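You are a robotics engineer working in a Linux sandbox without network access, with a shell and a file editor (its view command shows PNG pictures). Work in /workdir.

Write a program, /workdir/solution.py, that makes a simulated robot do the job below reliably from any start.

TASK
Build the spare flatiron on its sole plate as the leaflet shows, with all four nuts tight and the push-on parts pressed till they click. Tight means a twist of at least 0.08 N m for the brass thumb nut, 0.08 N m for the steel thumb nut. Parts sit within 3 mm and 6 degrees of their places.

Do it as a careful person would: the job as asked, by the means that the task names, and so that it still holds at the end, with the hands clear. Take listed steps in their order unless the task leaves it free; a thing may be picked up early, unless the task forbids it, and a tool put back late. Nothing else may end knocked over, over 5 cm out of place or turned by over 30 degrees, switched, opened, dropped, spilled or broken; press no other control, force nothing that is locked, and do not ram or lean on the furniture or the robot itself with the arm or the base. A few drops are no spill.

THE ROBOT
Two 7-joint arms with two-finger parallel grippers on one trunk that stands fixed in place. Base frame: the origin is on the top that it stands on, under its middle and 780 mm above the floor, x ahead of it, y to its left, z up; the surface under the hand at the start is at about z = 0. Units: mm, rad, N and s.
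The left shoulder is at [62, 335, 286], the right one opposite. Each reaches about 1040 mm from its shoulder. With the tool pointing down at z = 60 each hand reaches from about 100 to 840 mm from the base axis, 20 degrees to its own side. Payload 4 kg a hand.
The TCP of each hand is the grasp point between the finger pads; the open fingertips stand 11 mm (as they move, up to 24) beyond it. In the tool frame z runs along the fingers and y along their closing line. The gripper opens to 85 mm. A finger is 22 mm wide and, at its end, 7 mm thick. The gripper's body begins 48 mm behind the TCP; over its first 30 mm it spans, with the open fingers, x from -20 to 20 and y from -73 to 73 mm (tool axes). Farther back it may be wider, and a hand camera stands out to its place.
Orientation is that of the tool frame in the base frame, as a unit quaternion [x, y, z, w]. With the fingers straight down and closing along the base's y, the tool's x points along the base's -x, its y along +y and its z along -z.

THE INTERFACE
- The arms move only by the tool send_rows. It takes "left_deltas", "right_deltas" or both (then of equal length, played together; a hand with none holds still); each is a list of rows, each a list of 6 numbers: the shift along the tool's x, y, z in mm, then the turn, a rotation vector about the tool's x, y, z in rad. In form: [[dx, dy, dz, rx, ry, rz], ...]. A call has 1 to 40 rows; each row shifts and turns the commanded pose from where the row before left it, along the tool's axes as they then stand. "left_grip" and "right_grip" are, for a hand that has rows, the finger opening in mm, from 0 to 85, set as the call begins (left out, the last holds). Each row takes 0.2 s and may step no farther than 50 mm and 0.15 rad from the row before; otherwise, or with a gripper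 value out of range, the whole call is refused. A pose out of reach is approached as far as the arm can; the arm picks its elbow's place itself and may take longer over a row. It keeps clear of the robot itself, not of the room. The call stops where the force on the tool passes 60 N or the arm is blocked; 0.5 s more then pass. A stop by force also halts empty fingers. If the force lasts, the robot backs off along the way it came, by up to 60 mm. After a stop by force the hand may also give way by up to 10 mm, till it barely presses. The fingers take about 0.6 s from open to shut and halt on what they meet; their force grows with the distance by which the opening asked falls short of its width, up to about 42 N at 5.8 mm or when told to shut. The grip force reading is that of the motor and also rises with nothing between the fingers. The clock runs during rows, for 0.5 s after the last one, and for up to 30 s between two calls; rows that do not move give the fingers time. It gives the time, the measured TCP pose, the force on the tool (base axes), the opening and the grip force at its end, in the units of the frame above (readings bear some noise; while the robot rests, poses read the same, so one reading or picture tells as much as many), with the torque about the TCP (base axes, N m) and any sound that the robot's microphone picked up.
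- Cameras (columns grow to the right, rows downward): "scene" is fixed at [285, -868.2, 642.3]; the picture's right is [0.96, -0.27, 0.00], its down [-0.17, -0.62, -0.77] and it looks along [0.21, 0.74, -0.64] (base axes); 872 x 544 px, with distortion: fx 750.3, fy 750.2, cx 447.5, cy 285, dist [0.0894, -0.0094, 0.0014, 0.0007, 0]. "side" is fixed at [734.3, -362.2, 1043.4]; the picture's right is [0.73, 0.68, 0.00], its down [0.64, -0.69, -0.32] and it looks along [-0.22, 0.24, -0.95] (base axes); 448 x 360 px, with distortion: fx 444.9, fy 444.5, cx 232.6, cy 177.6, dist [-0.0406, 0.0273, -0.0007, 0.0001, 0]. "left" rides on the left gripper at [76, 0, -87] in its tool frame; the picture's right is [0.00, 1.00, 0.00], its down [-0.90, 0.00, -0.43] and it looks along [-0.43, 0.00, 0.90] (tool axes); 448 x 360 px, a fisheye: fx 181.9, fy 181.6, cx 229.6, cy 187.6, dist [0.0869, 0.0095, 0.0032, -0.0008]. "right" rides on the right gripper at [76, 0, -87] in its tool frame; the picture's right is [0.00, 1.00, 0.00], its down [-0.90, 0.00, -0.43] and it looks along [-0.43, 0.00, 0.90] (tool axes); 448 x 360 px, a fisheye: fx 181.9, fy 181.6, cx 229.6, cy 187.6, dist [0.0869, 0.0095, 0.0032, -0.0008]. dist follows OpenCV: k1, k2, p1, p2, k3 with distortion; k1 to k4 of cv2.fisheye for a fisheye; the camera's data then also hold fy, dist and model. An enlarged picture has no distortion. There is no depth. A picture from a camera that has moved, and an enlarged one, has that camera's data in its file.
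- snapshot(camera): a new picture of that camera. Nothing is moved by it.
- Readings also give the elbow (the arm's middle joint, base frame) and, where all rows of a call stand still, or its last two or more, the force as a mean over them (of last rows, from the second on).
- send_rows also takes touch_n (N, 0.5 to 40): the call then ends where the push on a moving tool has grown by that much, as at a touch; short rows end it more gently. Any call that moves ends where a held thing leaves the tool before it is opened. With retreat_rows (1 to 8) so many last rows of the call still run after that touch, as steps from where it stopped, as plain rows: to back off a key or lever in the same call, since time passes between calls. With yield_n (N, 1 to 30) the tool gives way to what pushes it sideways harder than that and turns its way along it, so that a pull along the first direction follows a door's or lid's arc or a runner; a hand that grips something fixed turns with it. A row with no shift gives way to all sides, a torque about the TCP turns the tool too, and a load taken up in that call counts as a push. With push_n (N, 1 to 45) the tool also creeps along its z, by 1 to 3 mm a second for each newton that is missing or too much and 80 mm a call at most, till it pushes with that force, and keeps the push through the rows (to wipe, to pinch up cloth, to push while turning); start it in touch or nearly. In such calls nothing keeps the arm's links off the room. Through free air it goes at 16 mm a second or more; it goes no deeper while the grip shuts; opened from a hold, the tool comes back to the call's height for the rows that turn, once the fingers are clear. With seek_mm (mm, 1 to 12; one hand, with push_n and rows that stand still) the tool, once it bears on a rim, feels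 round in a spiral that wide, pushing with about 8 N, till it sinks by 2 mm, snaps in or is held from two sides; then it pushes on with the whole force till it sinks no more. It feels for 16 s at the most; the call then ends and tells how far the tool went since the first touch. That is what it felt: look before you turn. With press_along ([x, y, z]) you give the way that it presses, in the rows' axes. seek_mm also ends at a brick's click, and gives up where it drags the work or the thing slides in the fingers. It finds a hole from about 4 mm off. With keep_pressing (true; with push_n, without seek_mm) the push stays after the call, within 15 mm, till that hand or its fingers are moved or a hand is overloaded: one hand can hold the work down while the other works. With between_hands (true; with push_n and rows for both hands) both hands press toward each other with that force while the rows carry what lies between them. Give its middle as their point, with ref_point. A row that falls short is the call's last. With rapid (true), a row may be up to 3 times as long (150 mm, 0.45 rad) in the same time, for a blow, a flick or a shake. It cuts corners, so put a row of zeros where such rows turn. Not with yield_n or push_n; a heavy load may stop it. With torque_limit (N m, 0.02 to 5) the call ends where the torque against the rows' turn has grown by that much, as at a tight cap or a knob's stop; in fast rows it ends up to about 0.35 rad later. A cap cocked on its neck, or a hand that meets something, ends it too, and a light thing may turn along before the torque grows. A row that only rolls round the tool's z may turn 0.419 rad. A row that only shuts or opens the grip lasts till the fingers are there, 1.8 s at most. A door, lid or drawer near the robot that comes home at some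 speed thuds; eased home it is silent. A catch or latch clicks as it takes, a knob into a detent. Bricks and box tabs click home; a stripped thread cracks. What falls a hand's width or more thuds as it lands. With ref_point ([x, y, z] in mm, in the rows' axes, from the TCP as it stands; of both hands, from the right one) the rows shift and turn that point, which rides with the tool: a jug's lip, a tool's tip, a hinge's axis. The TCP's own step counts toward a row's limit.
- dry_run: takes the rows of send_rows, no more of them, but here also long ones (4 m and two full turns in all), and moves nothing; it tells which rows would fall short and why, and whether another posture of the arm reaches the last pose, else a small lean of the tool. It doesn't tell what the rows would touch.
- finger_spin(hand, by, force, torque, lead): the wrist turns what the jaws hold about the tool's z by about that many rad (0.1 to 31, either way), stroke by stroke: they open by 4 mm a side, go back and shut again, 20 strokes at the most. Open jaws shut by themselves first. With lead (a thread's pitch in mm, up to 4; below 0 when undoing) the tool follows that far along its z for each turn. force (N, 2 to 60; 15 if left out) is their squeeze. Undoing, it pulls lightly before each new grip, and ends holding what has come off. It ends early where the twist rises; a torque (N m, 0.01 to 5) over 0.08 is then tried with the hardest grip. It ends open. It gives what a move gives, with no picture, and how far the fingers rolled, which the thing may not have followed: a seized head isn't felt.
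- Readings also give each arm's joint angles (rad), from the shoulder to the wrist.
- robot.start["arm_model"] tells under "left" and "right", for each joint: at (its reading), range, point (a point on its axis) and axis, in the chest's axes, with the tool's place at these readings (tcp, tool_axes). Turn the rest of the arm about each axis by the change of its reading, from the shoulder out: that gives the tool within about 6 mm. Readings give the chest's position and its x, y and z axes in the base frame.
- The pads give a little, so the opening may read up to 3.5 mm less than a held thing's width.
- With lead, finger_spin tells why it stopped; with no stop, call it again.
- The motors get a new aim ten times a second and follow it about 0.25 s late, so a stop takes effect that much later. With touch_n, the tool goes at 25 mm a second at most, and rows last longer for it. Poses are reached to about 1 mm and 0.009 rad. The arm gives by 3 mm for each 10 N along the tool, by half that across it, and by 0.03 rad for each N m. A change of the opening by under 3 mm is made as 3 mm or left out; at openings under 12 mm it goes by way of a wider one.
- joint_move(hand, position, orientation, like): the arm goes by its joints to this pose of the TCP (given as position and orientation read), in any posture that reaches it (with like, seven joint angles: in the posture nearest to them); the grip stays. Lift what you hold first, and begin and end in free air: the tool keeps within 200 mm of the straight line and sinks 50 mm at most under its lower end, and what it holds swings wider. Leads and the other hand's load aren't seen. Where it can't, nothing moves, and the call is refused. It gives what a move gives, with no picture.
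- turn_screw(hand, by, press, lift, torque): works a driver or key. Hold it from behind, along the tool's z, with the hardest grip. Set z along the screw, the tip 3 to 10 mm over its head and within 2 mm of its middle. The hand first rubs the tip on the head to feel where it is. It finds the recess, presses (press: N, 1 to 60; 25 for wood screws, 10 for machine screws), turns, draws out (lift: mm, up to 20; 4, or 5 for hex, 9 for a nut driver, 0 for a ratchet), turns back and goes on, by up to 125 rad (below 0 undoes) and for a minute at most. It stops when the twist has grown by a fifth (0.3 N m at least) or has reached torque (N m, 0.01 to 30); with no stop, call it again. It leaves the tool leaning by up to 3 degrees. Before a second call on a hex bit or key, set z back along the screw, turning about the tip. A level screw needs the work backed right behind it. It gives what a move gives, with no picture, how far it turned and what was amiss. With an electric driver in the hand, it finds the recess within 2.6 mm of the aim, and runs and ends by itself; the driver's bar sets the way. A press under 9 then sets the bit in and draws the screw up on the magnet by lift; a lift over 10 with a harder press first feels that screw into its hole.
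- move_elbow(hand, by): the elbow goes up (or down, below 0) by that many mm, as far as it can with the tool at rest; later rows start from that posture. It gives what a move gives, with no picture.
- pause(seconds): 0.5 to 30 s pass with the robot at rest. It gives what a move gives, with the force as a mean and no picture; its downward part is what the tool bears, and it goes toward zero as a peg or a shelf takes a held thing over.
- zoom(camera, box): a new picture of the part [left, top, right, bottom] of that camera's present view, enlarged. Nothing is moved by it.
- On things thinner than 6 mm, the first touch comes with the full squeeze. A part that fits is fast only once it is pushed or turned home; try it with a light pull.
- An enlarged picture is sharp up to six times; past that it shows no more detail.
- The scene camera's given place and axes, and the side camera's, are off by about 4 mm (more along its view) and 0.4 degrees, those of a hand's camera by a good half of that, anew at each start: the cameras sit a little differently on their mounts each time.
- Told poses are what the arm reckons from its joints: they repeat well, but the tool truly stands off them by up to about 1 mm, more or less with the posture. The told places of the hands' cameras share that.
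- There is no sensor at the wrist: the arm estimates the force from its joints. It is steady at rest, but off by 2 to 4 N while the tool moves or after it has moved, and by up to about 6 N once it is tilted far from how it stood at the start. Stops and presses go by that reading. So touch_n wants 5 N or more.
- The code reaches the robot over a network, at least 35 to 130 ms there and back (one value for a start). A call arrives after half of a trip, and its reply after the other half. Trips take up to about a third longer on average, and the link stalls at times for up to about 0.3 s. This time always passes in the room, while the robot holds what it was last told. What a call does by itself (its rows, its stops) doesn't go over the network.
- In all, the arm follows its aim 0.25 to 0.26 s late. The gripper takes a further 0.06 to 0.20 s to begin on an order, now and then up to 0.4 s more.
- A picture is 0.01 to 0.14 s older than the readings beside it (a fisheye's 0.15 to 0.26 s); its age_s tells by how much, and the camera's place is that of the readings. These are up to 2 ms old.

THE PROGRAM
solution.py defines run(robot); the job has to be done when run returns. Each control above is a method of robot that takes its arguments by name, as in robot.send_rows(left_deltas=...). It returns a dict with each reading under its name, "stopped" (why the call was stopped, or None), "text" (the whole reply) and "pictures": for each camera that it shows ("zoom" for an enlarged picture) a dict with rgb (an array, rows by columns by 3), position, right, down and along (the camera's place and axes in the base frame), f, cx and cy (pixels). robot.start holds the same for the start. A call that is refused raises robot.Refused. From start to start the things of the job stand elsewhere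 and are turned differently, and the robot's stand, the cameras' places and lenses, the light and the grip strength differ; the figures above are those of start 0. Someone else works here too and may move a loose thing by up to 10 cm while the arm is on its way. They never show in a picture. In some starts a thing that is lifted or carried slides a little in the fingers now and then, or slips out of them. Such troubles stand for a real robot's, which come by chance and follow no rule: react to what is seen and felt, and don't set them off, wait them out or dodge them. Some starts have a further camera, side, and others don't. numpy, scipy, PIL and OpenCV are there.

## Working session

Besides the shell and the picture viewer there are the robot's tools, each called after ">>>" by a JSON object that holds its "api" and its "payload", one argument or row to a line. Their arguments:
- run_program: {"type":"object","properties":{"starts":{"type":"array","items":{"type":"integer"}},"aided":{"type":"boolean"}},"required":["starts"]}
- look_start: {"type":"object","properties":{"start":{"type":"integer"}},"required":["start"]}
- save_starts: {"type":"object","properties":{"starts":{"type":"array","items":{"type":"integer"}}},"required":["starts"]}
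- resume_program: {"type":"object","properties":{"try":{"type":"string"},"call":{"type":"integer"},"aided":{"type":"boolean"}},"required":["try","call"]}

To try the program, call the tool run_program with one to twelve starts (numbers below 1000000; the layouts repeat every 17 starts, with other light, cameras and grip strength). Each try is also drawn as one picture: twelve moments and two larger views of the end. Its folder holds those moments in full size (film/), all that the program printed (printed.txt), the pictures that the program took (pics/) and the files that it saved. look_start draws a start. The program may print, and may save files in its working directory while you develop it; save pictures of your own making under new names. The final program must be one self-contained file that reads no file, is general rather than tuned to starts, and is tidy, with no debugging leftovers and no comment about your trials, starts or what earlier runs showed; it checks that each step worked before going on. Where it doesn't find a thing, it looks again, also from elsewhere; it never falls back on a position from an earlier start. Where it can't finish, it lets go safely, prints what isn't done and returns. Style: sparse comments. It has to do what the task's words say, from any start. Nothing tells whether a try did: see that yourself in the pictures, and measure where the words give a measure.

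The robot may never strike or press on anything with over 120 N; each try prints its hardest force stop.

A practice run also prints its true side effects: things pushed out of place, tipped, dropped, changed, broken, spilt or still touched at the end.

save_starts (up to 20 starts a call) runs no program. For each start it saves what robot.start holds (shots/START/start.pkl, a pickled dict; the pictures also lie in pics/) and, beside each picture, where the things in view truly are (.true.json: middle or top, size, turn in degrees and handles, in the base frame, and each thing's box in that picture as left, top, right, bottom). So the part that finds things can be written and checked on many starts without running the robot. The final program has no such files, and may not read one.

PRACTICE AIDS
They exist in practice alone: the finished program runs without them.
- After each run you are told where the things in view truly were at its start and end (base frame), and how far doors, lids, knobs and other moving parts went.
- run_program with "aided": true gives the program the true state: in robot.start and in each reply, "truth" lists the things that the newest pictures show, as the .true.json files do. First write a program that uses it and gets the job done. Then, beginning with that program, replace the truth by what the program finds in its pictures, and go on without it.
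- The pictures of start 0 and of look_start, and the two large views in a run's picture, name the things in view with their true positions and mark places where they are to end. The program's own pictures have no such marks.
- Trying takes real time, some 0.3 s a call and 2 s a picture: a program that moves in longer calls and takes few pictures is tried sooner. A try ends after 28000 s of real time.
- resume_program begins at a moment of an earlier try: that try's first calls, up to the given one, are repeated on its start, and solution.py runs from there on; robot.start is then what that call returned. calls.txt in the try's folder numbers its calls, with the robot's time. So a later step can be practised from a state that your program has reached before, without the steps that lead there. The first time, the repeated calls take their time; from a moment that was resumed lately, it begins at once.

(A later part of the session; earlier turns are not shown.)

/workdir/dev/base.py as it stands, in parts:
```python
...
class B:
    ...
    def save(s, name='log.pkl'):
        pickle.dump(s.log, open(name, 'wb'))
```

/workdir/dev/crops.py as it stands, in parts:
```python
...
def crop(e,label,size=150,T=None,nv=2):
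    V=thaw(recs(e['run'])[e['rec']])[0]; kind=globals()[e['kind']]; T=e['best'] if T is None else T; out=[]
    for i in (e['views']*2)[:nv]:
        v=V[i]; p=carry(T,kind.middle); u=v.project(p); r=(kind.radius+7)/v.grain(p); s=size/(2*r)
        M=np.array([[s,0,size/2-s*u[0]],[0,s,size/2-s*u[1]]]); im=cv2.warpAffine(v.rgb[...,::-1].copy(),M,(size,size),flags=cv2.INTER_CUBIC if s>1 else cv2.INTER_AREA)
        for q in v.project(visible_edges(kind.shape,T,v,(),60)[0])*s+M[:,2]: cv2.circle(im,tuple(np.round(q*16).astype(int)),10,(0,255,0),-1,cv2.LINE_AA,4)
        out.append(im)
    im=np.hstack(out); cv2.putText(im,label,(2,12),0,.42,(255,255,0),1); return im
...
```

>>> {"api": "run_program", "payload": {
  "starts": [70,71,72,73,74,75,76,77,78,79,80,81],
  "aided": false
}}

```text
start 70: the program ran to its end; ended at 2458 s after 1460 calls; force stops 0; side effects: none; picture: runs/032_start70/film.png
truly, at the start (base frame, mm): beige heating element middle [209.0, -116.0, 18.0], turned 45.0 degrees; black pressure plate middle [269.0, -176.0, 20.0], turned 45.0 degrees; white ceramic spacer middle [407.0, -202.0, 13.0], turned -34.0 degrees; blue thermostat middle [444.0, -114.0, 18.0], turned -177.0 degrees; brown terminal block middle [170.0, -220.0, 19.0], turned -169.0 degrees; shiny iron cover middle [582.0, 236.0, 29.0], turned 45.0 degrees; red iron deck middle [641.0, 160.0, 21.0], turned 45.0 degrees; brass thumb nut middle [344.0, -332.0, 14.0], turned 139.0 degrees; brass thumb nut middle [513.0, -213.0, 7.0], turned 57.0 degrees; yellow spindle middle [333.0, -179.0, 15.0], turned -131.0 degrees; green thermal fuse middle [478.0, -48.0, 16.0], turned 106.0 degrees; steel thumb nut middle [285.0, -268.0, 15.0], turned 113.0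 degrees; steel thumb nut middle [454.0, -271.0, 8.0], turned 51.0 degrees; black temperature knob middle [479.0, -161.0, 15.0], turned -60.0 degrees; red iron handle middle [740.0, 100.0, 22.0], turned -151.0 degrees; small pilot bulb middle [582.0, 65.0, 15.0], turned -145.0 degrees
truly, at the end (base frame, mm): beige heating element middle [443.0, 11.0, 18.0], turned 44.0 degrees; black pressure plate middle [443.0, 10.0, 23.0], turned 44.0 degrees; white ceramic spacer middle [443.0, 11.0, 31.0], turned -127.0 degrees; blue thermostat middle [448.0, 16.0, 44.0], turned 46.0 degrees; brown terminal block middle [387.0, -45.0, 26.0], turned -136.0 degrees; shiny iron cover middle [444.0, 12.0, 36.0], turned 45.0 degrees; red iron deck middle [437.0, 4.0, 60.0], turned 45.0 degrees; brass thumb nut middle [407.0, 3.0, 32.0], turned -6.0 degrees; brass thumb nut middle [434.0, -24.0, 32.0], turned -84.0 degrees; yellow spindle middle [443.0, 10.0, 61.0], turned -72.0 degrees; green thermal fuse middle [387.0, -45.0, 36.0], turned -165.0 degrees; steel thumb nut middle [482.0, 50.0, 71.0], turned -98.0 degrees; steel thumb nut middle [402.0, -29.0, 71.0], turned -67.0 degrees; black temperature knob middle [443.0, 10.0, 75.0], turned 125.0 degrees; red iron handle middle [443.0, 10.0, 103.0], turned 44.0 degrees; small pilot bulb middle [481.0, 48.0, 142.0], turned -70.0 degrees
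The iron is built.

start 71: the program ran to its end; ended at 2719 s after 1561 calls; force stops 0; side effects: none; picture: runs/032_start71/film.png
truly, at the start (base frame, mm): beige heating element middle [244.0, -152.0, 18.0], turned 45.0 degrees; black pressure plate middle [304.0, -212.0, 20.0], turned 45.0 degrees; white ceramic spacer middle [356.0, -445.0, 4.0], turned -162.0 degrees; blue thermostat middle [374.0, -264.0, 18.0], turned 59.0 degrees; brown terminal block middle [457.0, -262.0, 19.0], turned -37.0 degrees; shiny iron cover middle [618.0, 200.0, 29.0], turned 45.0 degrees; red iron deck middle [677.0, 125.0, 21.0], turned 45.0 degrees; brass thumb nut middle [326.0, -373.0, 14.0], turned -119.0 degrees; brass thumb nut middle [462.0, -138.0, 14.0], turned 73.0 degrees; yellow spindle middle [389.0, -373.0, 15.0], turned -146.0 degrees; green thermal fuse middle [342.0, -313.0, 16.0], turned 63.0 degrees; steel thumb nut middle [300.0, -298.0, 15.0], turned 33.0 degrees; steel thumb nut middle [200.0, -260.0, 15.0], turned -142.0 degrees; black temperature knob middle [535.0, -124.0, 15.0], turned -178.0 degrees; red iron handle middle [752.0, 51.0, 22.0], turned 90.0 degrees; small pilot bulb middle [672.0, -58.0, 15.0], turned -178.0 degrees
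truly, at the end (base frame, mm): beige heating element middle [478.0, -26.0, 18.0], turned 44.0 degrees; black pressure plate middle [478.0, -25.0, 23.0], turned 44.0 degrees; white ceramic spacer middle [478.0, -25.0, 31.0], turned 6.0 degrees; blue thermostat middle [483.0, -20.0, 44.0], turned 45.0 degrees; brown terminal block middle [422.0, -80.0, 26.0], turned -135.0 degrees; shiny iron cover middle [480.0, -23.0, 36.0], turned 45.0 degrees; red iron deck middle [471.0, -31.0, 60.0], turned 45.0 degrees; brass thumb nut middle [443.0, -33.0, 32.0], turned -13.0 degrees; brass thumb nut middle [469.0, -60.0, 32.0], turned -88.0 degrees; yellow spindle middle [477.0, -26.0, 61.0], turned -86.0 degrees; green thermal fuse middle [422.0, -80.0, 36.0], turned -42.0 degrees; steel thumb nut middle [437.0, -65.0, 71.0], turned -114.0 degrees; steel thumb nut middle [517.0, 14.0, 71.0], turned 6.0 degrees; black temperature knob middle [477.0, -26.0, 75.0], turned -6.0 degrees; red iron handle middle [477.0, -26.0, 103.0], turned 45.0 degrees; small pilot bulb middle [515.0, 13.0, 142.0], turned -113.0 degrees
The iron is built.

start 72: the program ran to its end; ended at 2310 s after 1344 calls; force stops 0; side effects: none; picture: runs/032_start72/film.png
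truly, at the start (base frame, mm): beige heating element middle [244.0, -152.0, 18.0], turned 45.0 degrees; black pressure plate middle [304.0, -212.0, 20.0], turned 45.0 degrees; white ceramic spacer middle [320.0, -383.0, 13.0], turned -15.0 degrees; blue thermostat middle [393.0, -324.0, 18.0], turned -110.0 degrees; brown terminal block middle [381.0, -240.0, 19.0], turned -120.0 degrees; shiny iron cover middle [618.0, 200.0, 29.0], turned 45.0 degrees; red iron deck middle [677.0, 125.0, 21.0], turned 45.0 degrees; brass thumb nut middle [406.0, -132.0, 14.0], turned -97.0 degrees; brass thumb nut middle [588.0, -167.0, 14.0], turned -122.0 degrees; yellow spindle middle [349.0, -78.0, 15.0], turned 127.0 degrees; green thermal fuse middle [322.0, -291.0, 16.0], turned -43.0 degrees; steel thumb nut middle [545.0, -179.0, 15.0], turned -107.0 degrees; steel thumb nut middle [344.0, -116.0, 15.0], turned -39.0 degrees; black temperature knob middle [490.0, -294.0, 13.0], turned 8.0 degrees; red iron handle middle [790.0, 40.0, 22.0], turned 8.0 degrees; small pilot bulb middle [553.0, -76.0, 15.0], turned -152.0 degrees
truly, at the end (base frame, mm): beige heating element middle [478.0, -25.0, 18.0], turned 44.0 degrees; black pressure plate middle [478.0, -25.0, 23.0], turned 44.0 degrees; white ceramic spacer middle [478.0, -24.0, 31.0], turned -172.0 degrees; blue thermostat middle [484.0, -19.0, 44.0], turned 45.0 degrees; brown terminal block middle [422.0, -80.0, 26.0], turned 44.0 degrees; shiny iron cover middle [480.0, -23.0, 36.0], turned 44.0 degrees; red iron deck middle [472.0, -31.0, 60.0], turned 44.0 degrees; brass thumb nut middle [443.0, -32.0, 32.0], turned -56.0 degrees; brass thumb nut middle [470.0, -59.0, 32.0], turned -17.0 degrees; yellow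 spindle middle [479.0, -25.0, 61.0], turned -71.0 degrees; green thermal fuse middle [422.0, -80.0, 36.0], turned 166.0 degrees; steel thumb nut middle [518.0, 14.0, 71.0], turned 23.0 degrees; steel thumb nut middle [438.0, -64.0, 71.0], turned -116.0 degrees; black temperature knob middle [479.0, -25.0, 75.0], turned -171.0 degrees; red iron handle middle [478.0, -25.0, 103.0], turned 44.0 degrees; orange lamp lens middle [517.0, 12.0, 142.0], turned -131.0 degrees
The iron is built.

start 73: the program ran to its end; ended at 2448 s after 1437 calls; force stops 0; side effects: none; picture: runs/032_start73/film.png
truly, at the start (base frame, mm): beige heating element middle [244.0, -152.0, 18.0], turned 45.0 degrees; black pressure plate middle [304.0, -212.0, 20.0], turned 45.0 degrees; white ceramic spacer middle [339.0, -380.0, 13.0], turned -122.0 degrees; blue thermostat middle [491.0, -277.0, 18.0], turned -16.0 degrees; brown terminal block middle [207.0, -303.0, 14.0], turned 93.0 degrees; shiny iron cover middle [618.0, 200.0, 29.0], turned 45.0 degrees; red iron deck middle [677.0, 125.0, 21.0], turned 45.0 degrees; brass thumb nut middle [265.0, -309.0, 14.0], turned -26.0 degrees; brass thumb nut middle [391.0, -217.0, 14.0], turned 32.0 degrees; yellow spindle middle [600.0, -194.0, 9.0], turned -2.0 degrees; green thermal fuse middle [375.0, -327.0, 16.0], turned -78.0 degrees; steel thumb nut middle [353.0, -84.0, 15.0], turned 75.0 degrees; steel thumb nut middle [434.0, -286.0, 15.0], turned 38.0 degrees; black temperature knob middle [515.0, -117.0, 15.0], turned -65.0 degrees; red iron handle middle [730.0, -15.0, 22.0], turned 63.0 degrees; small pilot bulb middle [597.0, 33.0, 15.0], turned 155.0 degrees
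truly, at the end (base frame, mm): beige heating element middle [478.0, -24.0, 18.0], turned 44.0 degrees; black pressure plate middle [478.0, -25.0, 23.0], turned 44.0 degrees; white ceramic spacer middle [479.0, -25.0, 31.0], turned -47.0 degrees; blue thermostat middle [484.0, -19.0, 44.0], turned 45.0 degrees; brown terminal block middle [423.0, -80.0, 26.0], turned -136.0 degrees; shiny iron cover middle [481.0, -24.0, 36.0], turned 44.0 degrees; red iron deck middle [472.0, -31.0, 60.0], turned 45.0 degrees; brass thumb nut middle [470.0, -59.0, 32.0], turned 62.0 degrees; brass thumb nut middle [443.0, -32.0, 32.0], turned -126.0 degrees; yellow spindle middle [479.0, -25.0, 61.0], turned -68.0 degrees; green thermal fuse middle [423.0, -80.0, 36.0], turned -154.0 degrees; steel thumb nut middle [438.0, -64.0, 71.0], turned -15.0 degrees; steel thumb nut middle [518.0, 14.0, 71.0], turned -169.0 degrees; black temperature knob middle [479.0, -25.0, 75.0], turned -23.0 degrees; red iron handle middle [478.0, -25.0, 103.0], turned 45.0 degrees; small pilot bulb middle [517.0, 13.0, 142.0], turned -99.0 degrees
The iron is built.

start 74: the program ran to its end; ended at 2482 s after 1414 calls; force stops 0; side effects: none; picture: runs/032_start74/film.png
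truly, at the start (base frame, mm): beige heating element middle [244.0, -152.0, 18.0], turned 45.0 degrees; black pressure plate middle [304.0, -212.0, 20.0], turned 45.0 degrees; white ceramic spacer middle [508.0, -210.0, 13.0], turned 30.0 degrees; blue thermostat middle [194.0, -279.0, 15.0], turned 46.0 degrees; brown terminal block middle [489.0, -141.0, 19.0], turned 1.0 degrees; shiny iron cover middle [618.0, 200.0, 29.0], turned 45.0 degrees; red iron deck middle [677.0, 125.0, 21.0], turned 45.0 degrees; brass thumb nut middle [368.0, -86.0, 14.0], turned -148.0 degrees; brass thumb nut middle [310.0, -362.0, 14.0], turned 86.0 degrees; yellow spindle middle [249.0, -342.0, 6.0], turned -18.0 degrees; green thermal fuse middle [501.0, -299.0, 6.0], turned 47.0 degrees; steel thumb nut middle [518.0, -103.0, 15.0], turned -94.0 degrees; steel thumb nut middle [422.0, -152.0, 15.0], turned 151.0 degrees; black temperature knob middle [551.0, -173.0, 15.0], turned -129.0 degrees; red iron handle middle [701.0, -40.0, 22.0], turned 65.0 degrees; small pilot bulb middle [545.0, -53.0, 15.0], turned -24.0 degrees
truly, at the end (base frame, mm): beige heating element middle [478.0, -26.0, 18.0], turned 45.0 degrees; black pressure plate middle [479.0, -25.0, 23.0], turned 44.0 degrees; white ceramic spacer middle [478.0, -25.0, 31.0], turned 45.0 degrees; blue thermostat middle [484.0, -20.0, 44.0], turned 45.0 degrees; brown terminal block middle [422.0, -80.0, 26.0], turned -136.0 degrees; shiny iron cover middle [480.0, -24.0, 36.0], turned 44.0 degrees; red iron deck middle [472.0, -31.0, 60.0], turned 44.0 degrees; brass thumb nut middle [469.0, -60.0, 32.0], turned -24.0 degrees; brass thumb nut middle [443.0, -33.0, 32.0], turned 146.0 degrees; yellow spindle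 middle [478.0, -25.0, 61.0], turned -47.0 degrees; green thermal fuse middle [422.0, -80.0, 36.0], turned 153.0 degrees; steel thumb nut middle [437.0, -64.0, 71.0], turned -125.0 degrees; steel thumb nut middle [518.0, 14.0, 71.0], turned -172.0 degrees; black temperature knob middle [478.0, -25.0, 75.0], turned 76.0 degrees; red iron handle middle [477.0, -26.0, 103.0], turned 44.0 degrees; small pilot bulb middle [516.0, 12.0, 142.0], turned -55.0 degrees
The iron is built.

start 75: the program ran to its end; ended at 2537 s after 1478 calls; force stops 0; side effects: none; picture: runs/032_start75/film.png
truly, at the start (base frame, mm): beige heating element middle [244.0, -152.0, 18.0], turned 45.0 degrees; black pressure plate middle [304.0, -212.0, 20.0], turned 45.0 degrees; white ceramic spacer middle [549.0, -207.0, 13.0], turned -90.0 degrees; blue thermostat middle [427.0, -321.0, 18.0], turned 51.0 degrees; brown terminal block middle [325.0, -423.0, 8.0], turned 53.0 degrees; shiny iron cover middle [618.0, 200.0, 29.0], turned 45.0 degrees; red iron deck middle [677.0, 125.0, 21.0], turned 45.0 degrees; brass thumb nut middle [500.0, -204.0, 14.0], turned -82.0 degrees; brass thumb nut middle [337.0, -351.0, 14.0], turned 114.0 degrees; yellow spindle middle [400.0, -366.0, 15.0], turned -95.0 degrees; green thermal fuse middle [610.0, -183.0, 6.0], turned 45.0 degrees; steel thumb nut middle [432.0, -162.0, 15.0], turned -84.0 degrees; steel thumb nut middle [531.0, -258.0, 8.0], turned -134.0 degrees; black temperature knob middle [527.0, -89.0, 15.0], turned -162.0 degrees; red iron handle middle [743.0, 5.0, 22.0], turned 71.0 degrees; small pilot bulb middle [578.0, 67.0, 15.0], turned 144.0 degrees
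truly, at the end (base frame, mm): beige heating element middle [479.0, -25.0, 18.0], turned 45.0 degrees; black pressure plate middle [479.0, -26.0, 23.0], turned 44.0 degrees; white ceramic spacer middle [478.0, -26.0, 31.0], turned 103.0 degrees; blue thermostat middle [484.0, -20.0, 44.0], turned 44.0 degrees; brown terminal block middle [422.0, -80.0, 26.0], turned 44.0 degrees; shiny iron cover middle [481.0, -23.0, 36.0], turned 45.0 degrees; red iron deck middle [472.0, -32.0, 60.0], turned 44.0 degrees; brass thumb nut middle [443.0, -33.0, 32.0], turned -124.0 degrees; brass thumb nut middle [470.0, -60.0, 32.0], turned 83.0 degrees; yellow spindle middle [478.0, -26.0, 61.0], turned -63.0 degrees; green thermal fuse middle [422.0, -80.0, 36.0], turned 122.0 degrees; steel thumb nut middle [518.0, 14.0, 71.0], turned -99.0 degrees; steel thumb nut middle [438.0, -65.0, 71.0], turned -24.0 degrees; black temperature knob middle [478.0, -26.0, 75.0], turned -26.0 degrees; red iron handle middle [478.0, -27.0, 103.0], turned 44.0 degrees; small pilot bulb middle [517.0, 11.0, 142.0], turned -113.0 degrees
The iron is built.

start 76: the program ran to its end; ended at 2489 s after 1443 calls; force stops 0; side effects: none; picture: runs/032_start76/film.png
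truly, at the start (base frame, mm): beige heating element middle [209.0, -116.0, 18.0], turned 45.0 degrees; black pressure plate middle [269.0, -176.0, 20.0], turned 45.0 degrees; white ceramic spacer middle [153.0, -206.0, 13.0], turned -116.0 degrees; blue thermostat middle [297.0, -367.0, 18.0], turned 171.0 degrees; brown terminal block middle [504.0, -200.0, 19.0], turned -38.0 degrees; shiny iron cover middle [582.0, 236.0, 29.0], turned 45.0 degrees; red iron deck middle [641.0, 160.0, 21.0], turned 45.0 degrees; brass thumb nut middle [197.0, -293.0, 5.0], turned 7.0 degrees; brass thumb nut middle [378.0, -169.0, 14.0], turned -38.0 degrees; yellow spindle middle [251.0, -307.0, 15.0], turned -161.0 degrees; green thermal fuse middle [187.0, -232.0, 16.0], turned 103.0 degrees; steel thumb nut middle [445.0, -238.0, 15.0], turned 62.0 degrees; steel thumb nut middle [370.0, -335.0, 15.0], turned 80.0 degrees; black temperature knob middle [574.0, -126.0, 15.0], turned -135.0 degrees; red iron handle middle [753.0, 112.0, 22.0], turned -95.0 degrees; small pilot bulb middle [685.0, -16.0, 15.0], turned -172.0 degrees
truly, at the end (base frame, mm): beige heating element middle [443.0, 11.0, 18.0], turned 44.0 degrees; black pressure plate middle [443.0, 10.0, 23.0], turned 44.0 degrees; white ceramic spacer middle [443.0, 11.0, 31.0], turned -176.0 degrees; blue thermostat middle [449.0, 17.0, 44.0], turned 46.0 degrees; brown terminal block middle [386.0, -44.0, 26.0], turned -136.0 degrees; shiny iron cover middle [444.0, 13.0, 36.0], turned 45.0 degrees; red iron deck middle [437.0, 5.0, 60.0], turned 45.0 degrees; brass thumb nut middle [408.0, 3.0, 32.0], turned -172.0 degrees; brass thumb nut middle [434.0, -24.0, 32.0], turned -3.0 degrees; yellow spindle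 middle [443.0, 11.0, 61.0], turned 19.0 degrees; green thermal fuse middle [386.0, -44.0, 36.0], turned 163.0 degrees; steel thumb nut middle [403.0, -28.0, 71.0], turned 5.0 degrees; steel thumb nut middle [483.0, 50.0, 71.0], turned -174.0 degrees; black temperature knob middle [443.0, 11.0, 75.0], turned 60.0 degrees; red iron handle middle [442.0, 11.0, 103.0], turned 45.0 degrees; small pilot bulb middle [480.0, 49.0, 142.0], turned -55.0 degrees
The iron is built.

start 77: the program ran to its end; ended at 2756 s after 1446 calls; force stops 0; side effects: none; picture: runs/032_start77/film.png
truly, at the start (base frame, mm): beige heating element middle [244.0, -152.0, 18.0], turned 45.0 degrees; black pressure plate middle [304.0, -212.0, 20.0], turned 45.0 degrees; white ceramic spacer middle [323.0, -268.0, 13.0], turned 23.0 degrees; blue thermostat middle [379.0, -366.0, 18.0], turned 6.0 degrees; brown terminal block middle [427.0, -335.0, 19.0], turned -91.0 degrees; shiny iron cover middle [618.0, 200.0, 29.0], turned 45.0 degrees; red iron deck middle [677.0, 125.0, 21.0], turned 45.0 degrees; brass thumb nut middle [366.0, -124.0, 14.0], turned 180.0 degrees; brass thumb nut middle [588.0, -179.0, 14.0], turned -153.0 degrees; yellow spindle middle [231.0, -316.0, 6.0], turned 117.0 degrees; green thermal fuse middle [346.0, -298.0, 16.0], turned -35.0 degrees; steel thumb nut middle [391.0, -156.0, 15.0], turned 173.0 degrees; steel thumb nut middle [348.0, -402.0, 15.0], turned 100.0 degrees; black temperature knob middle [536.0, -144.0, 15.0], turned 59.0 degrees; red iron handle middle [794.0, 81.0, 22.0], turned 58.0 degrees; small pilot bulb middle [662.0, -2.0, 15.0], turned -124.0 degrees
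truly, at the end (base frame, mm): beige heating element middle [479.0, -24.0, 18.0], turned 44.0 degrees; black pressure plate middle [479.0, -25.0, 23.0], turned 44.0 degrees; white ceramic spacer middle [479.0, -24.0, 31.0], turned 98.0 degrees; blue thermostat middle [484.0, -18.0, 44.0], turned 44.0 degrees; brown terminal block middle [422.0, -79.0, 26.0], turned -135.0 degrees; shiny iron cover middle [480.0, -22.0, 36.0], turned 44.0 degrees; red iron deck middle [472.0, -31.0, 60.0], turned 44.0 degrees; brass thumb nut middle [470.0, -59.0, 32.0], turned -46.0 degrees; brass thumb nut middle [443.0, -32.0, 32.0], turned 11.0 degrees; yellow spindle middle [478.0, -24.0, 61.0], turned 77.0 degrees; green thermal fuse middle [422.0, -79.0, 36.0], turned 40.0 degrees; steel thumb nut middle [438.0, -64.0, 71.0], turned 112.0 degrees; steel thumb nut middle [518.0, 15.0, 71.0], turned -137.0 degrees; black temperature knob middle [478.0, -24.0, 75.0], turned 138.0 degrees; red iron handle middle [478.0, -25.0, 103.0], turned 44.0 degrees; small pilot bulb middle [517.0, 12.0, 142.0], turned -112.0 degrees
The iron is built.

start 78: the program ran to its end; ended at 2350 s after 1390 calls; force stops 0; side effects: none; picture: runs/032_start78/film.png
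truly, at the start (base frame, mm): beige heating element middle [244.0, -152.0, 18.0], turned 45.0 degrees; black pressure plate middle [304.0, -212.0, 20.0], turned 45.0 degrees; white ceramic spacer middle [487.0, -312.0, 4.0], turned 171.0 degrees; blue thermostat middle [420.0, -319.0, 18.0], turned 48.0 degrees; brown terminal block middle [351.0, -407.0, 19.0], turned -85.0 degrees; shiny iron cover middle [618.0, 200.0, 29.0], turned 45.0 degrees; red iron deck middle [677.0, 125.0, 21.0], turned 45.0 degrees; brass thumb nut middle [473.0, -275.0, 14.0], turned 52.0 degrees; brass thumb nut middle [416.0, -158.0, 14.0], turned -134.0 degrees; yellow spindle middle [302.0, -388.0, 9.0], turned -122.0 degrees; green thermal fuse middle [468.0, -178.0, 16.0], turned -116.0 degrees; steel thumb nut middle [571.0, -136.0, 15.0], turned 135.0 degrees; steel thumb nut middle [550.0, -252.0, 6.0], turned 20.0 degrees; black temperature knob middle [372.0, -123.0, 15.0], turned -58.0 degrees; red iron handle middle [742.0, 71.0, 47.0], turned 45.0 degrees; small pilot bulb middle [642.0, -130.0, 15.0], turned -172.0 degrees
truly, at the end (base frame, mm): beige heating element middle [479.0, -25.0, 18.0], turned 44.0 degrees; black pressure plate middle [478.0, -25.0, 23.0], turned 44.0 degrees; white ceramic spacer middle [478.0, -24.0, 31.0], turned 111.0 degrees; blue thermostat middle [484.0, -19.0, 44.0], turned 44.0 degrees; brown terminal block middle [423.0, -79.0, 26.0], turned -136.0 degrees; shiny iron cover middle [481.0, -23.0, 36.0], turned 44.0 degrees; red iron deck middle [472.0, -31.0, 60.0], turned 44.0 degrees; brass thumb nut middle [470.0, -59.0, 32.0], turned -144.0 degrees; brass thumb nut middle [443.0, -32.0, 32.0], turned -129.0 degrees;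 yellow spindle middle [478.0, -24.0, 61.0], turned -43.0 degrees; green thermal fuse middle [423.0, -79.0, 36.0], turned 19.0 degrees; steel thumb nut middle [438.0, -64.0, 71.0], turned 138.0 degrees; steel thumb nut middle [518.0, 15.0, 71.0], turned 105.0 degrees; black temperature knob middle [478.0, -24.0, 75.0], turned 125.0 degrees; red iron handle middle [477.0, -25.0, 103.0], turned 44.0 degrees; small pilot bulb middle [516.0, 12.0, 142.0], turned -113.0 degrees
The iron is built.

start 79: the program ran to its end; ended at 2487 s after 1443 calls; force stops 0; side effects: none; picture: runs/032_start79/film.png
truly, at the start (base frame, mm): beige heating element middle [244.0, -152.0, 18.0], turned 45.0 degrees; black pressure plate middle [304.0, -212.0, 20.0], turned 45.0 degrees; white ceramic spacer middle [361.0, -109.0, 13.0], turned -14.0 degrees; blue thermostat middle [303.0, -356.0, 18.0], turned -101.0 degrees; brown terminal block middle [196.0, -262.0, 19.0], turned -121.0 degrees; shiny iron cover middle [618.0, 200.0, 29.0], turned 45.0 degrees; red iron deck middle [677.0, 125.0, 21.0], turned 45.0 degrees; brass thumb nut middle [374.0, -141.0, 14.0], turned 51.0 degrees; brass thumb nut middle [502.0, -116.0, 14.0], turned -85.0 degrees; yellow spindle middle [412.0, -266.0, 15.0], turned 2.0 degrees; green thermal fuse middle [472.0, -130.0, 16.0], turned -54.0 degrees; steel thumb nut middle [325.0, -314.0, 15.0], turned 72.0 degrees; steel thumb nut middle [515.0, -161.0, 15.0], turned -35.0 degrees; black temperature knob middle [330.0, -414.0, 12.0], turned 86.0 degrees; red iron handle middle [767.0, 20.0, 22.0], turned 47.0 degrees; small pilot bulb middle [702.0, -66.0, 15.0], turned 161.0 degrees
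truly, at the end (base frame, mm): beige heating element middle [478.0, -26.0, 18.0], turned 44.0 degrees; black pressure plate middle [478.0, -25.0, 23.0], turned 44.0 degrees; white ceramic spacer middle [477.0, -25.0, 31.0], turned -167.0 degrees; blue thermostat middle [484.0, -19.0, 44.0], turned 45.0 degrees; brown terminal block middle [422.0, -80.0, 26.0], turned -136.0 degrees; shiny iron cover middle [480.0, -24.0, 36.0], turned 44.0 degrees; red iron deck middle [472.0, -31.0, 60.0], turned 45.0 degrees; brass thumb nut middle [443.0, -33.0, 32.0], turned 47.0 degrees; brass thumb nut middle [470.0, -60.0, 32.0], turned 48.0 degrees; yellow spindle middle [478.0, -25.0, 61.0], turned -49.0 degrees; green thermal fuse middle [422.0, -80.0, 36.0], turned 50.0 degrees; steel thumb nut middle [518.0, 14.0, 71.0], turned -117.0 degrees; steel thumb nut middle [438.0, -64.0, 71.0], turned -71.0 degrees; black temperature knob middle [478.0, -25.0, 75.0], turned 84.0 degrees; red iron handle middle [477.0, -26.0, 103.0], turned 45.0 degrees; small pilot bulb middle [516.0, 13.0, 142.0], turned -114.0 degrees
The iron is built.

start 80: the program ran to its end; ended at 2347 s after 1399 calls; force stops 0; side effects: none; picture: runs/032_start80/film.png
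truly, at the start (base frame, mm): beige heating element middle [209.0, -116.0, 18.0], turned 45.0 degrees; black pressure plate middle [269.0, -176.0, 20.0], turned 45.0 degrees; white ceramic spacer middle [482.0, -222.0, 13.0], turned 17.0 degrees; blue thermostat middle [434.0, -208.0, 18.0], turned -136.0 degrees; brown terminal block middle [179.0, -243.0, 19.0], turned -171.0 degrees; shiny iron cover middle [582.0, 236.0, 29.0], turned 45.0 degrees; red iron deck middle [641.0, 160.0, 21.0], turned 45.0 degrees; brass thumb nut middle [390.0, -149.0, 14.0], turned -19.0 degrees; brass thumb nut middle [547.0, -149.0, 14.0], turned 131.0 degrees; yellow spindle middle [438.0, -158.0, 15.0], turned -28.0 degrees; green thermal fuse middle [336.0, -192.0, 16.0], turned -138.0 degrees; steel thumb nut middle [336.0, -80.0, 15.0], turned -23.0 degrees; steel thumb nut middle [332.0, -239.0, 15.0], turned -171.0 degrees; black temperature knob middle [459.0, -104.0, 15.0], turned -98.0 degrees; red iron handle middle [749.0, 122.0, 22.0], turned 18.0 degrees; small pilot bulb middle [562.0, -16.0, 15.0], turned 77.0 degrees
truly, at the end (base frame, mm): beige heating element middle [443.0, 11.0, 18.0], turned 44.0 degrees; black pressure plate middle [443.0, 10.0, 23.0], turned 44.0 degrees; white ceramic spacer middle [442.0, 10.0, 31.0], turned 11.0 degrees; blue thermostat middle [448.0, 16.0, 44.0], turned 44.0 degrees; brown terminal block middle [387.0, -45.0, 26.0], turned -136.0 degrees; shiny iron cover middle [445.0, 12.0, 36.0], turned 44.0 degrees; red iron deck middle [436.0, 4.0, 60.0], turned 44.0 degrees; brass thumb nut middle [407.0, 3.0, 32.0], turned 119.0 degrees; brass thumb nut middle [434.0, -24.0, 32.0], turned -80.0 degrees; yellow spindle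 middle [443.0, 10.0, 61.0], turned -49.0 degrees; green thermal fuse middle [387.0, -45.0, 37.0], turned 71.0 degrees; steel thumb nut middle [402.0, -29.0, 71.0], turned -114.0 degrees; steel thumb nut middle [482.0, 49.0, 71.0], turned 14.0 degrees; black temperature knob middle [443.0, 10.0, 75.0], turned 82.0 degrees; red iron handle middle [442.0, 10.0, 103.0], turned 44.0 degrees; small pilot bulb middle [481.0, 48.0, 142.0], turned -42.0 degrees
The iron is built.

start 81: the program ran to its end; ended at 2460 s after 1436 calls; force stops 0; side effects: none; picture: runs/032_start81/film.png
truly, at the start (base frame, mm): beige heating element middle [244.0, -152.0, 18.0], turned 45.0 degrees; black pressure plate middle [304.0, -212.0, 20.0], turned 45.0 degrees; white ceramic spacer middle [529.0, -113.0, 13.0], turned -93.0 degrees; blue thermostat middle [476.0, -157.0, 18.0], turned -55.0 degrees; brown terminal block middle [417.0, -345.0, 19.0], turned -178.0 degrees; shiny iron cover middle [618.0, 200.0, 29.0], turned 45.0 degrees; red iron deck middle [677.0, 125.0, 21.0], turned 45.0 degrees; brass thumb nut middle [324.0, -416.0, 5.0], turned -133.0 degrees; brass thumb nut middle [554.0, -214.0, 14.0], turned 7.0 degrees; yellow spindle middle [355.0, -97.0, 15.0], turned 177.0 degrees; green thermal fuse middle [324.0, -328.0, 16.0], turned 156.0 degrees; steel thumb nut middle [434.0, -177.0, 15.0], turned -60.0 degrees; steel thumb nut middle [385.0, -417.0, 8.0], turned -133.0 degrees; black temperature knob middle [397.0, -132.0, 15.0], turned -59.0 degrees; red iron handle middle [718.0, 47.0, 22.0], turned 54.0 degrees; small pilot bulb middle [815.0, 39.0, 15.0], turned 62.0 degrees
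truly, at the end (base frame, mm): beige heating element middle [478.0, -25.0, 18.0], turned 45.0 degrees; black pressure plate middle [477.0, -25.0, 23.0], turned 44.0 degrees; blue thermostat middle [484.0, -20.0, 44.0], turned 44.0 degrees; brown terminal block middle [422.0, -80.0, 26.0], turned 44.0 degrees; shiny iron cover middle [481.0, -23.0, 36.0], turned 44.0 degrees; red iron deck middle [473.0, -31.0, 60.0], turned 44.0 degrees; brass thumb nut middle [469.0, -60.0, 32.0], turned 136.0 degrees; brass thumb nut middle [443.0, -33.0, 32.0], turned 159.0 degrees; yellow spindle middle [478.0, -25.0, 61.0], turned -73.0 degrees; green thermal fuse middle [422.0, -80.0, 36.0], turned 20.0 degrees; steel thumb nut middle [518.0, 14.0, 71.0], turned -171.0 degrees; steel thumb nut middle [438.0, -64.0, 71.0], turned -137.0 degrees; black temperature knob middle [478.0, -25.0, 75.0], turned 122.0 degrees; red iron handle middle [478.0, -26.0, 103.0], turned 44.0 degrees; small pilot bulb middle [517.0, 12.0, 142.0], turned -55.0 degrees; orange lamp lens middle [517.0, 12.0, 142.0], turned -111.0 degrees
The iron is built.
```

```bash
cd /workdir; md5sum solution.py; ls runs/032_start70 runs/032_start70/film; ls runs/032_start70/pics | tail -5; ls runs/032_start70/pics | wc -l; head -5 runs/032_start70/calls.txt | cut -c1-300; tail -5 runs/032_start70/calls.txt | cut -c1-300; for d in runs/032_*; do echo $d $(cat $d/printed.txt) snaps $(grep -ci "snap[^s]\|click" $d/calls.txt) thud $(grep -ci "thud" $d/calls.txt) left $(grep -ci "leaves\|left the\|slip" $d/calls.txt); done
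```

```text
98e76aafedb8f9f8512fc779df23c8a1  solution.py
runs/032_start70:
calls.txt
film
film.png
pics
printed.txt
solution.py

runs/032_start70/film:
00_0s.png
01_83s.png
02_190s.png
03_292s.png
04_416s.png
05_577s.png
06_876s.png
07_1198s.png
08_1476s.png
09_1728s.png
10_2126s.png
11_2458s.png
985_zoom.png
991_zoom.json
991_zoom.png
997_zoom.json
997_zoom.png
546
1 2.1 s send_rows
2 2.2 s zoom
3 2.3 s zoom
4 4.3 s send_rows
5 4.4 s zoom
1456 2451.3 s dry_run
1457 2452.1 s send_rows
1458 2456.6 s joint_move
1459 2456.7 s dry_run
1460 2457.5 s send_rows
runs/032_start70 The iron is built. snaps 0 thud 0 left 0
runs/032_start71 The iron is built. snaps 0 thud 0 left 0
runs/032_start72 The iron is built. snaps 0 thud 0 left 0
runs/032_start73 The iron is built. snaps 0 thud 0 left 0
runs/032_start74 The iron is built. snaps 0 thud 0 left 0
runs/032_start75 The iron is built. snaps 0 thud 0 left 0
runs/032_start76 The iron is built. snaps 0 thud 0 left 0
runs/032_start77 The iron is built. snaps 0 thud 0 left 0
runs/032_start78 The iron is built. snaps 0 thud 0 left 0
runs/032_start79 The iron is built. snaps 0 thud 0 left 0
runs/032_start80 The iron is built. snaps 0 thud 0 left 0
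runs/032_start81 The iron is built. snaps 0 thud 0 left 0
```

View /workdir/runs/032_start81/film.png

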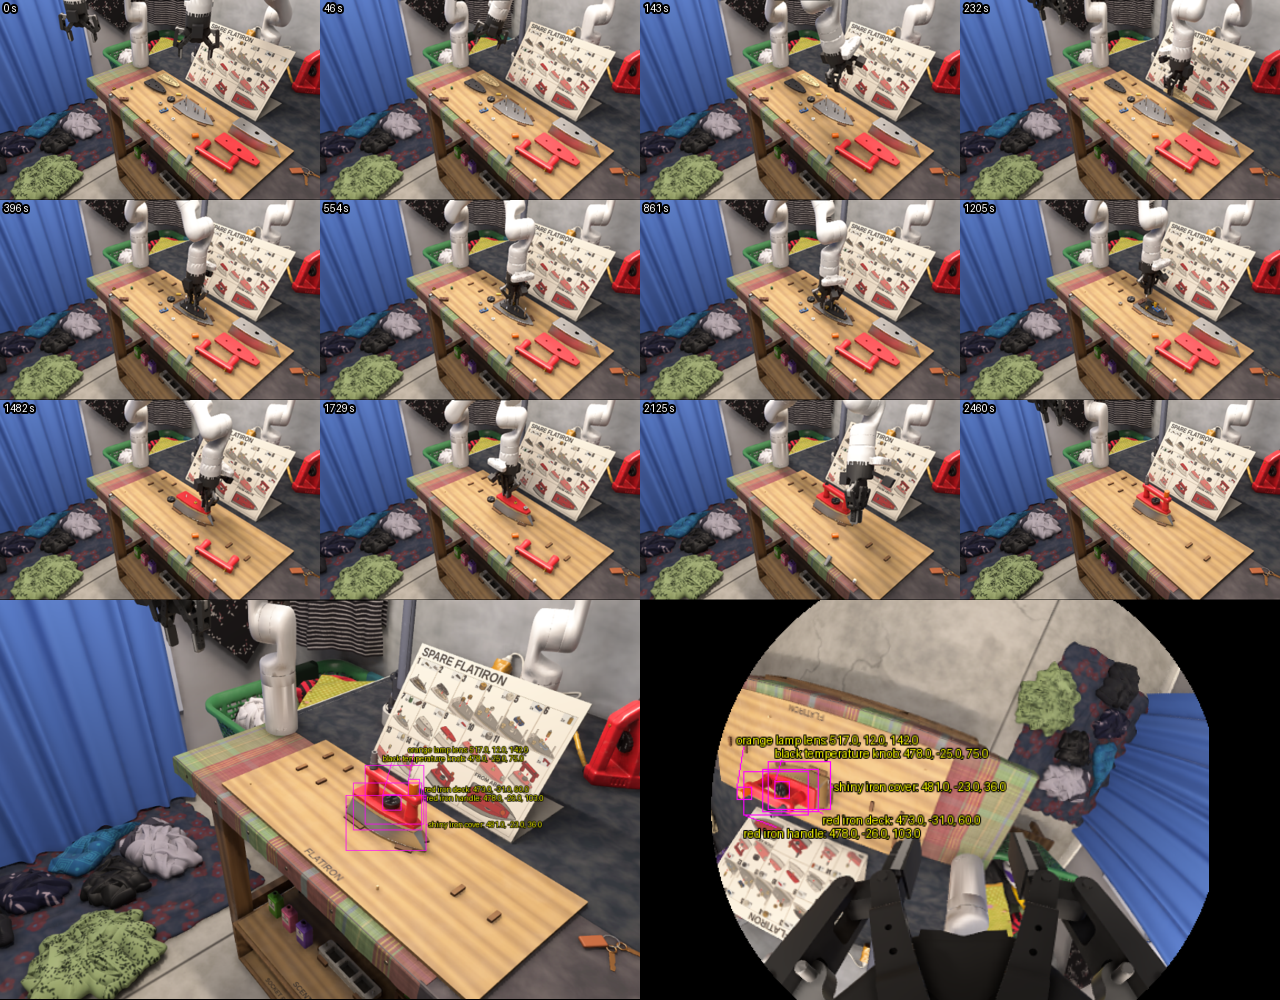

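```bash
cd /workdir; grep -n "^LEAFLET" -A24 solution.py; cat > /tmp/m.py <<'EOF'
import glob,os,re
from PIL import Image,ImageDraw
ds=sorted(glob.glob('runs/032_start*'))
for half in (0,1):
    W=Image.new('RGB',(6*250,5*250))
    for i,d in enumerate(ds[6*half:6*half+6]):
        z=sorted(glob.glob(d+'/pics/*_zoom.png'),key=lambda p:int(os.path.basename(p).split('_')[0]))
        f=Image.open(sorted(glob.glob(d+'/film/*.png'))[-1]).convert('RGB')
        W.paste(f.resize((250,int(250*f.height/f.width))),(250*i,0))
        for j,p in enumerate(z[-2:]):
            W.paste(Image.open(p).convert('RGB').resize((250,250)),(250*i,250*(j+1)))
        ImageDraw.Draw(W).text((250*i+4,230),d[-7:]+' '+str(f.size))
    W.crop((0,0,1500,750)).save(f'pics/end{half}.png')
EOF
python3 /tmp/m.py
```

```text
410:LEAFLET = {
411-    'element': Step(ELEMENT, None, (0, 0, 0), LONG_STUDS),
412-    'plate': Step(PLATE, None, (0, 0, 4), LONG_STUDS),
413-    'left brass nut': Step(BRASS, None, (-30, 19, 11), [(-30, 19, 21.5)]),
414-    'right brass nut': Step(BRASS, None, (-30, -19, 11), [(-30, -19, 21.5)]),
415-    'spacer': Step(SPACER, None, (0, 0, 11), [(0, 0, 25)]),
416-    'thermostat': Step(THERMOSTAT, None, (0, 0, 19), [(0, 0, 25), (18, 0, 26)]),
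417-    'spindle': Step(SPINDLE, 'thermostat', (0, 0, 11), [(0, 0, 18)]),
418-    'block': Step(BLOCK, None, (-78.5, 0, 0), [(-78.5, 13, 10), (-78.5, -13, 10)]),
419-    'fuse': Step(FUSE, 'block', (0, 0, 12.4), [(0, 0, 19)]),
420-    'cover': Step(COVER, None, (0, 0, 0), LONG_STUDS),
421-    'deck': Step(DECK, None, (0, 0, 40), LONG_STUDS),
422-    'front steel nut': Step(STEEL, None, (56, 0, 49), [(56, 0, 59.6)]),
423-    'rear steel nut': Step(STEEL, None, (-56, 0, 49), [(-56, 0, 59.6)]),
424-    'knob': Step(KNOB, 'spindle', (0, 0, 23), [(0, 0, 30)]),
425-    'handle': Step(HANDLE, 'deck', (0, 0, 9), [(56, 0, 21), (-56, 0, 21)]),
426-    'bulb': Step(BULB, 'handle', (54, 0, 67.5), [(54, 0, 74)]),
427-    'sleeve': Step(SLEEVE, 'handle', (-58, 0, 64.8), [(-58, 0, 75.8)]),
428-    'cap': Step(CAP, 'bulb', (0, 0, -2.5), [(0, 0, 17.3)]),
429-}
430-
431-
432-class Body:
433-    """A thing in the room. score and evidence tell how well pictures bore it out, sure that it needs no closer look."""
434-
```

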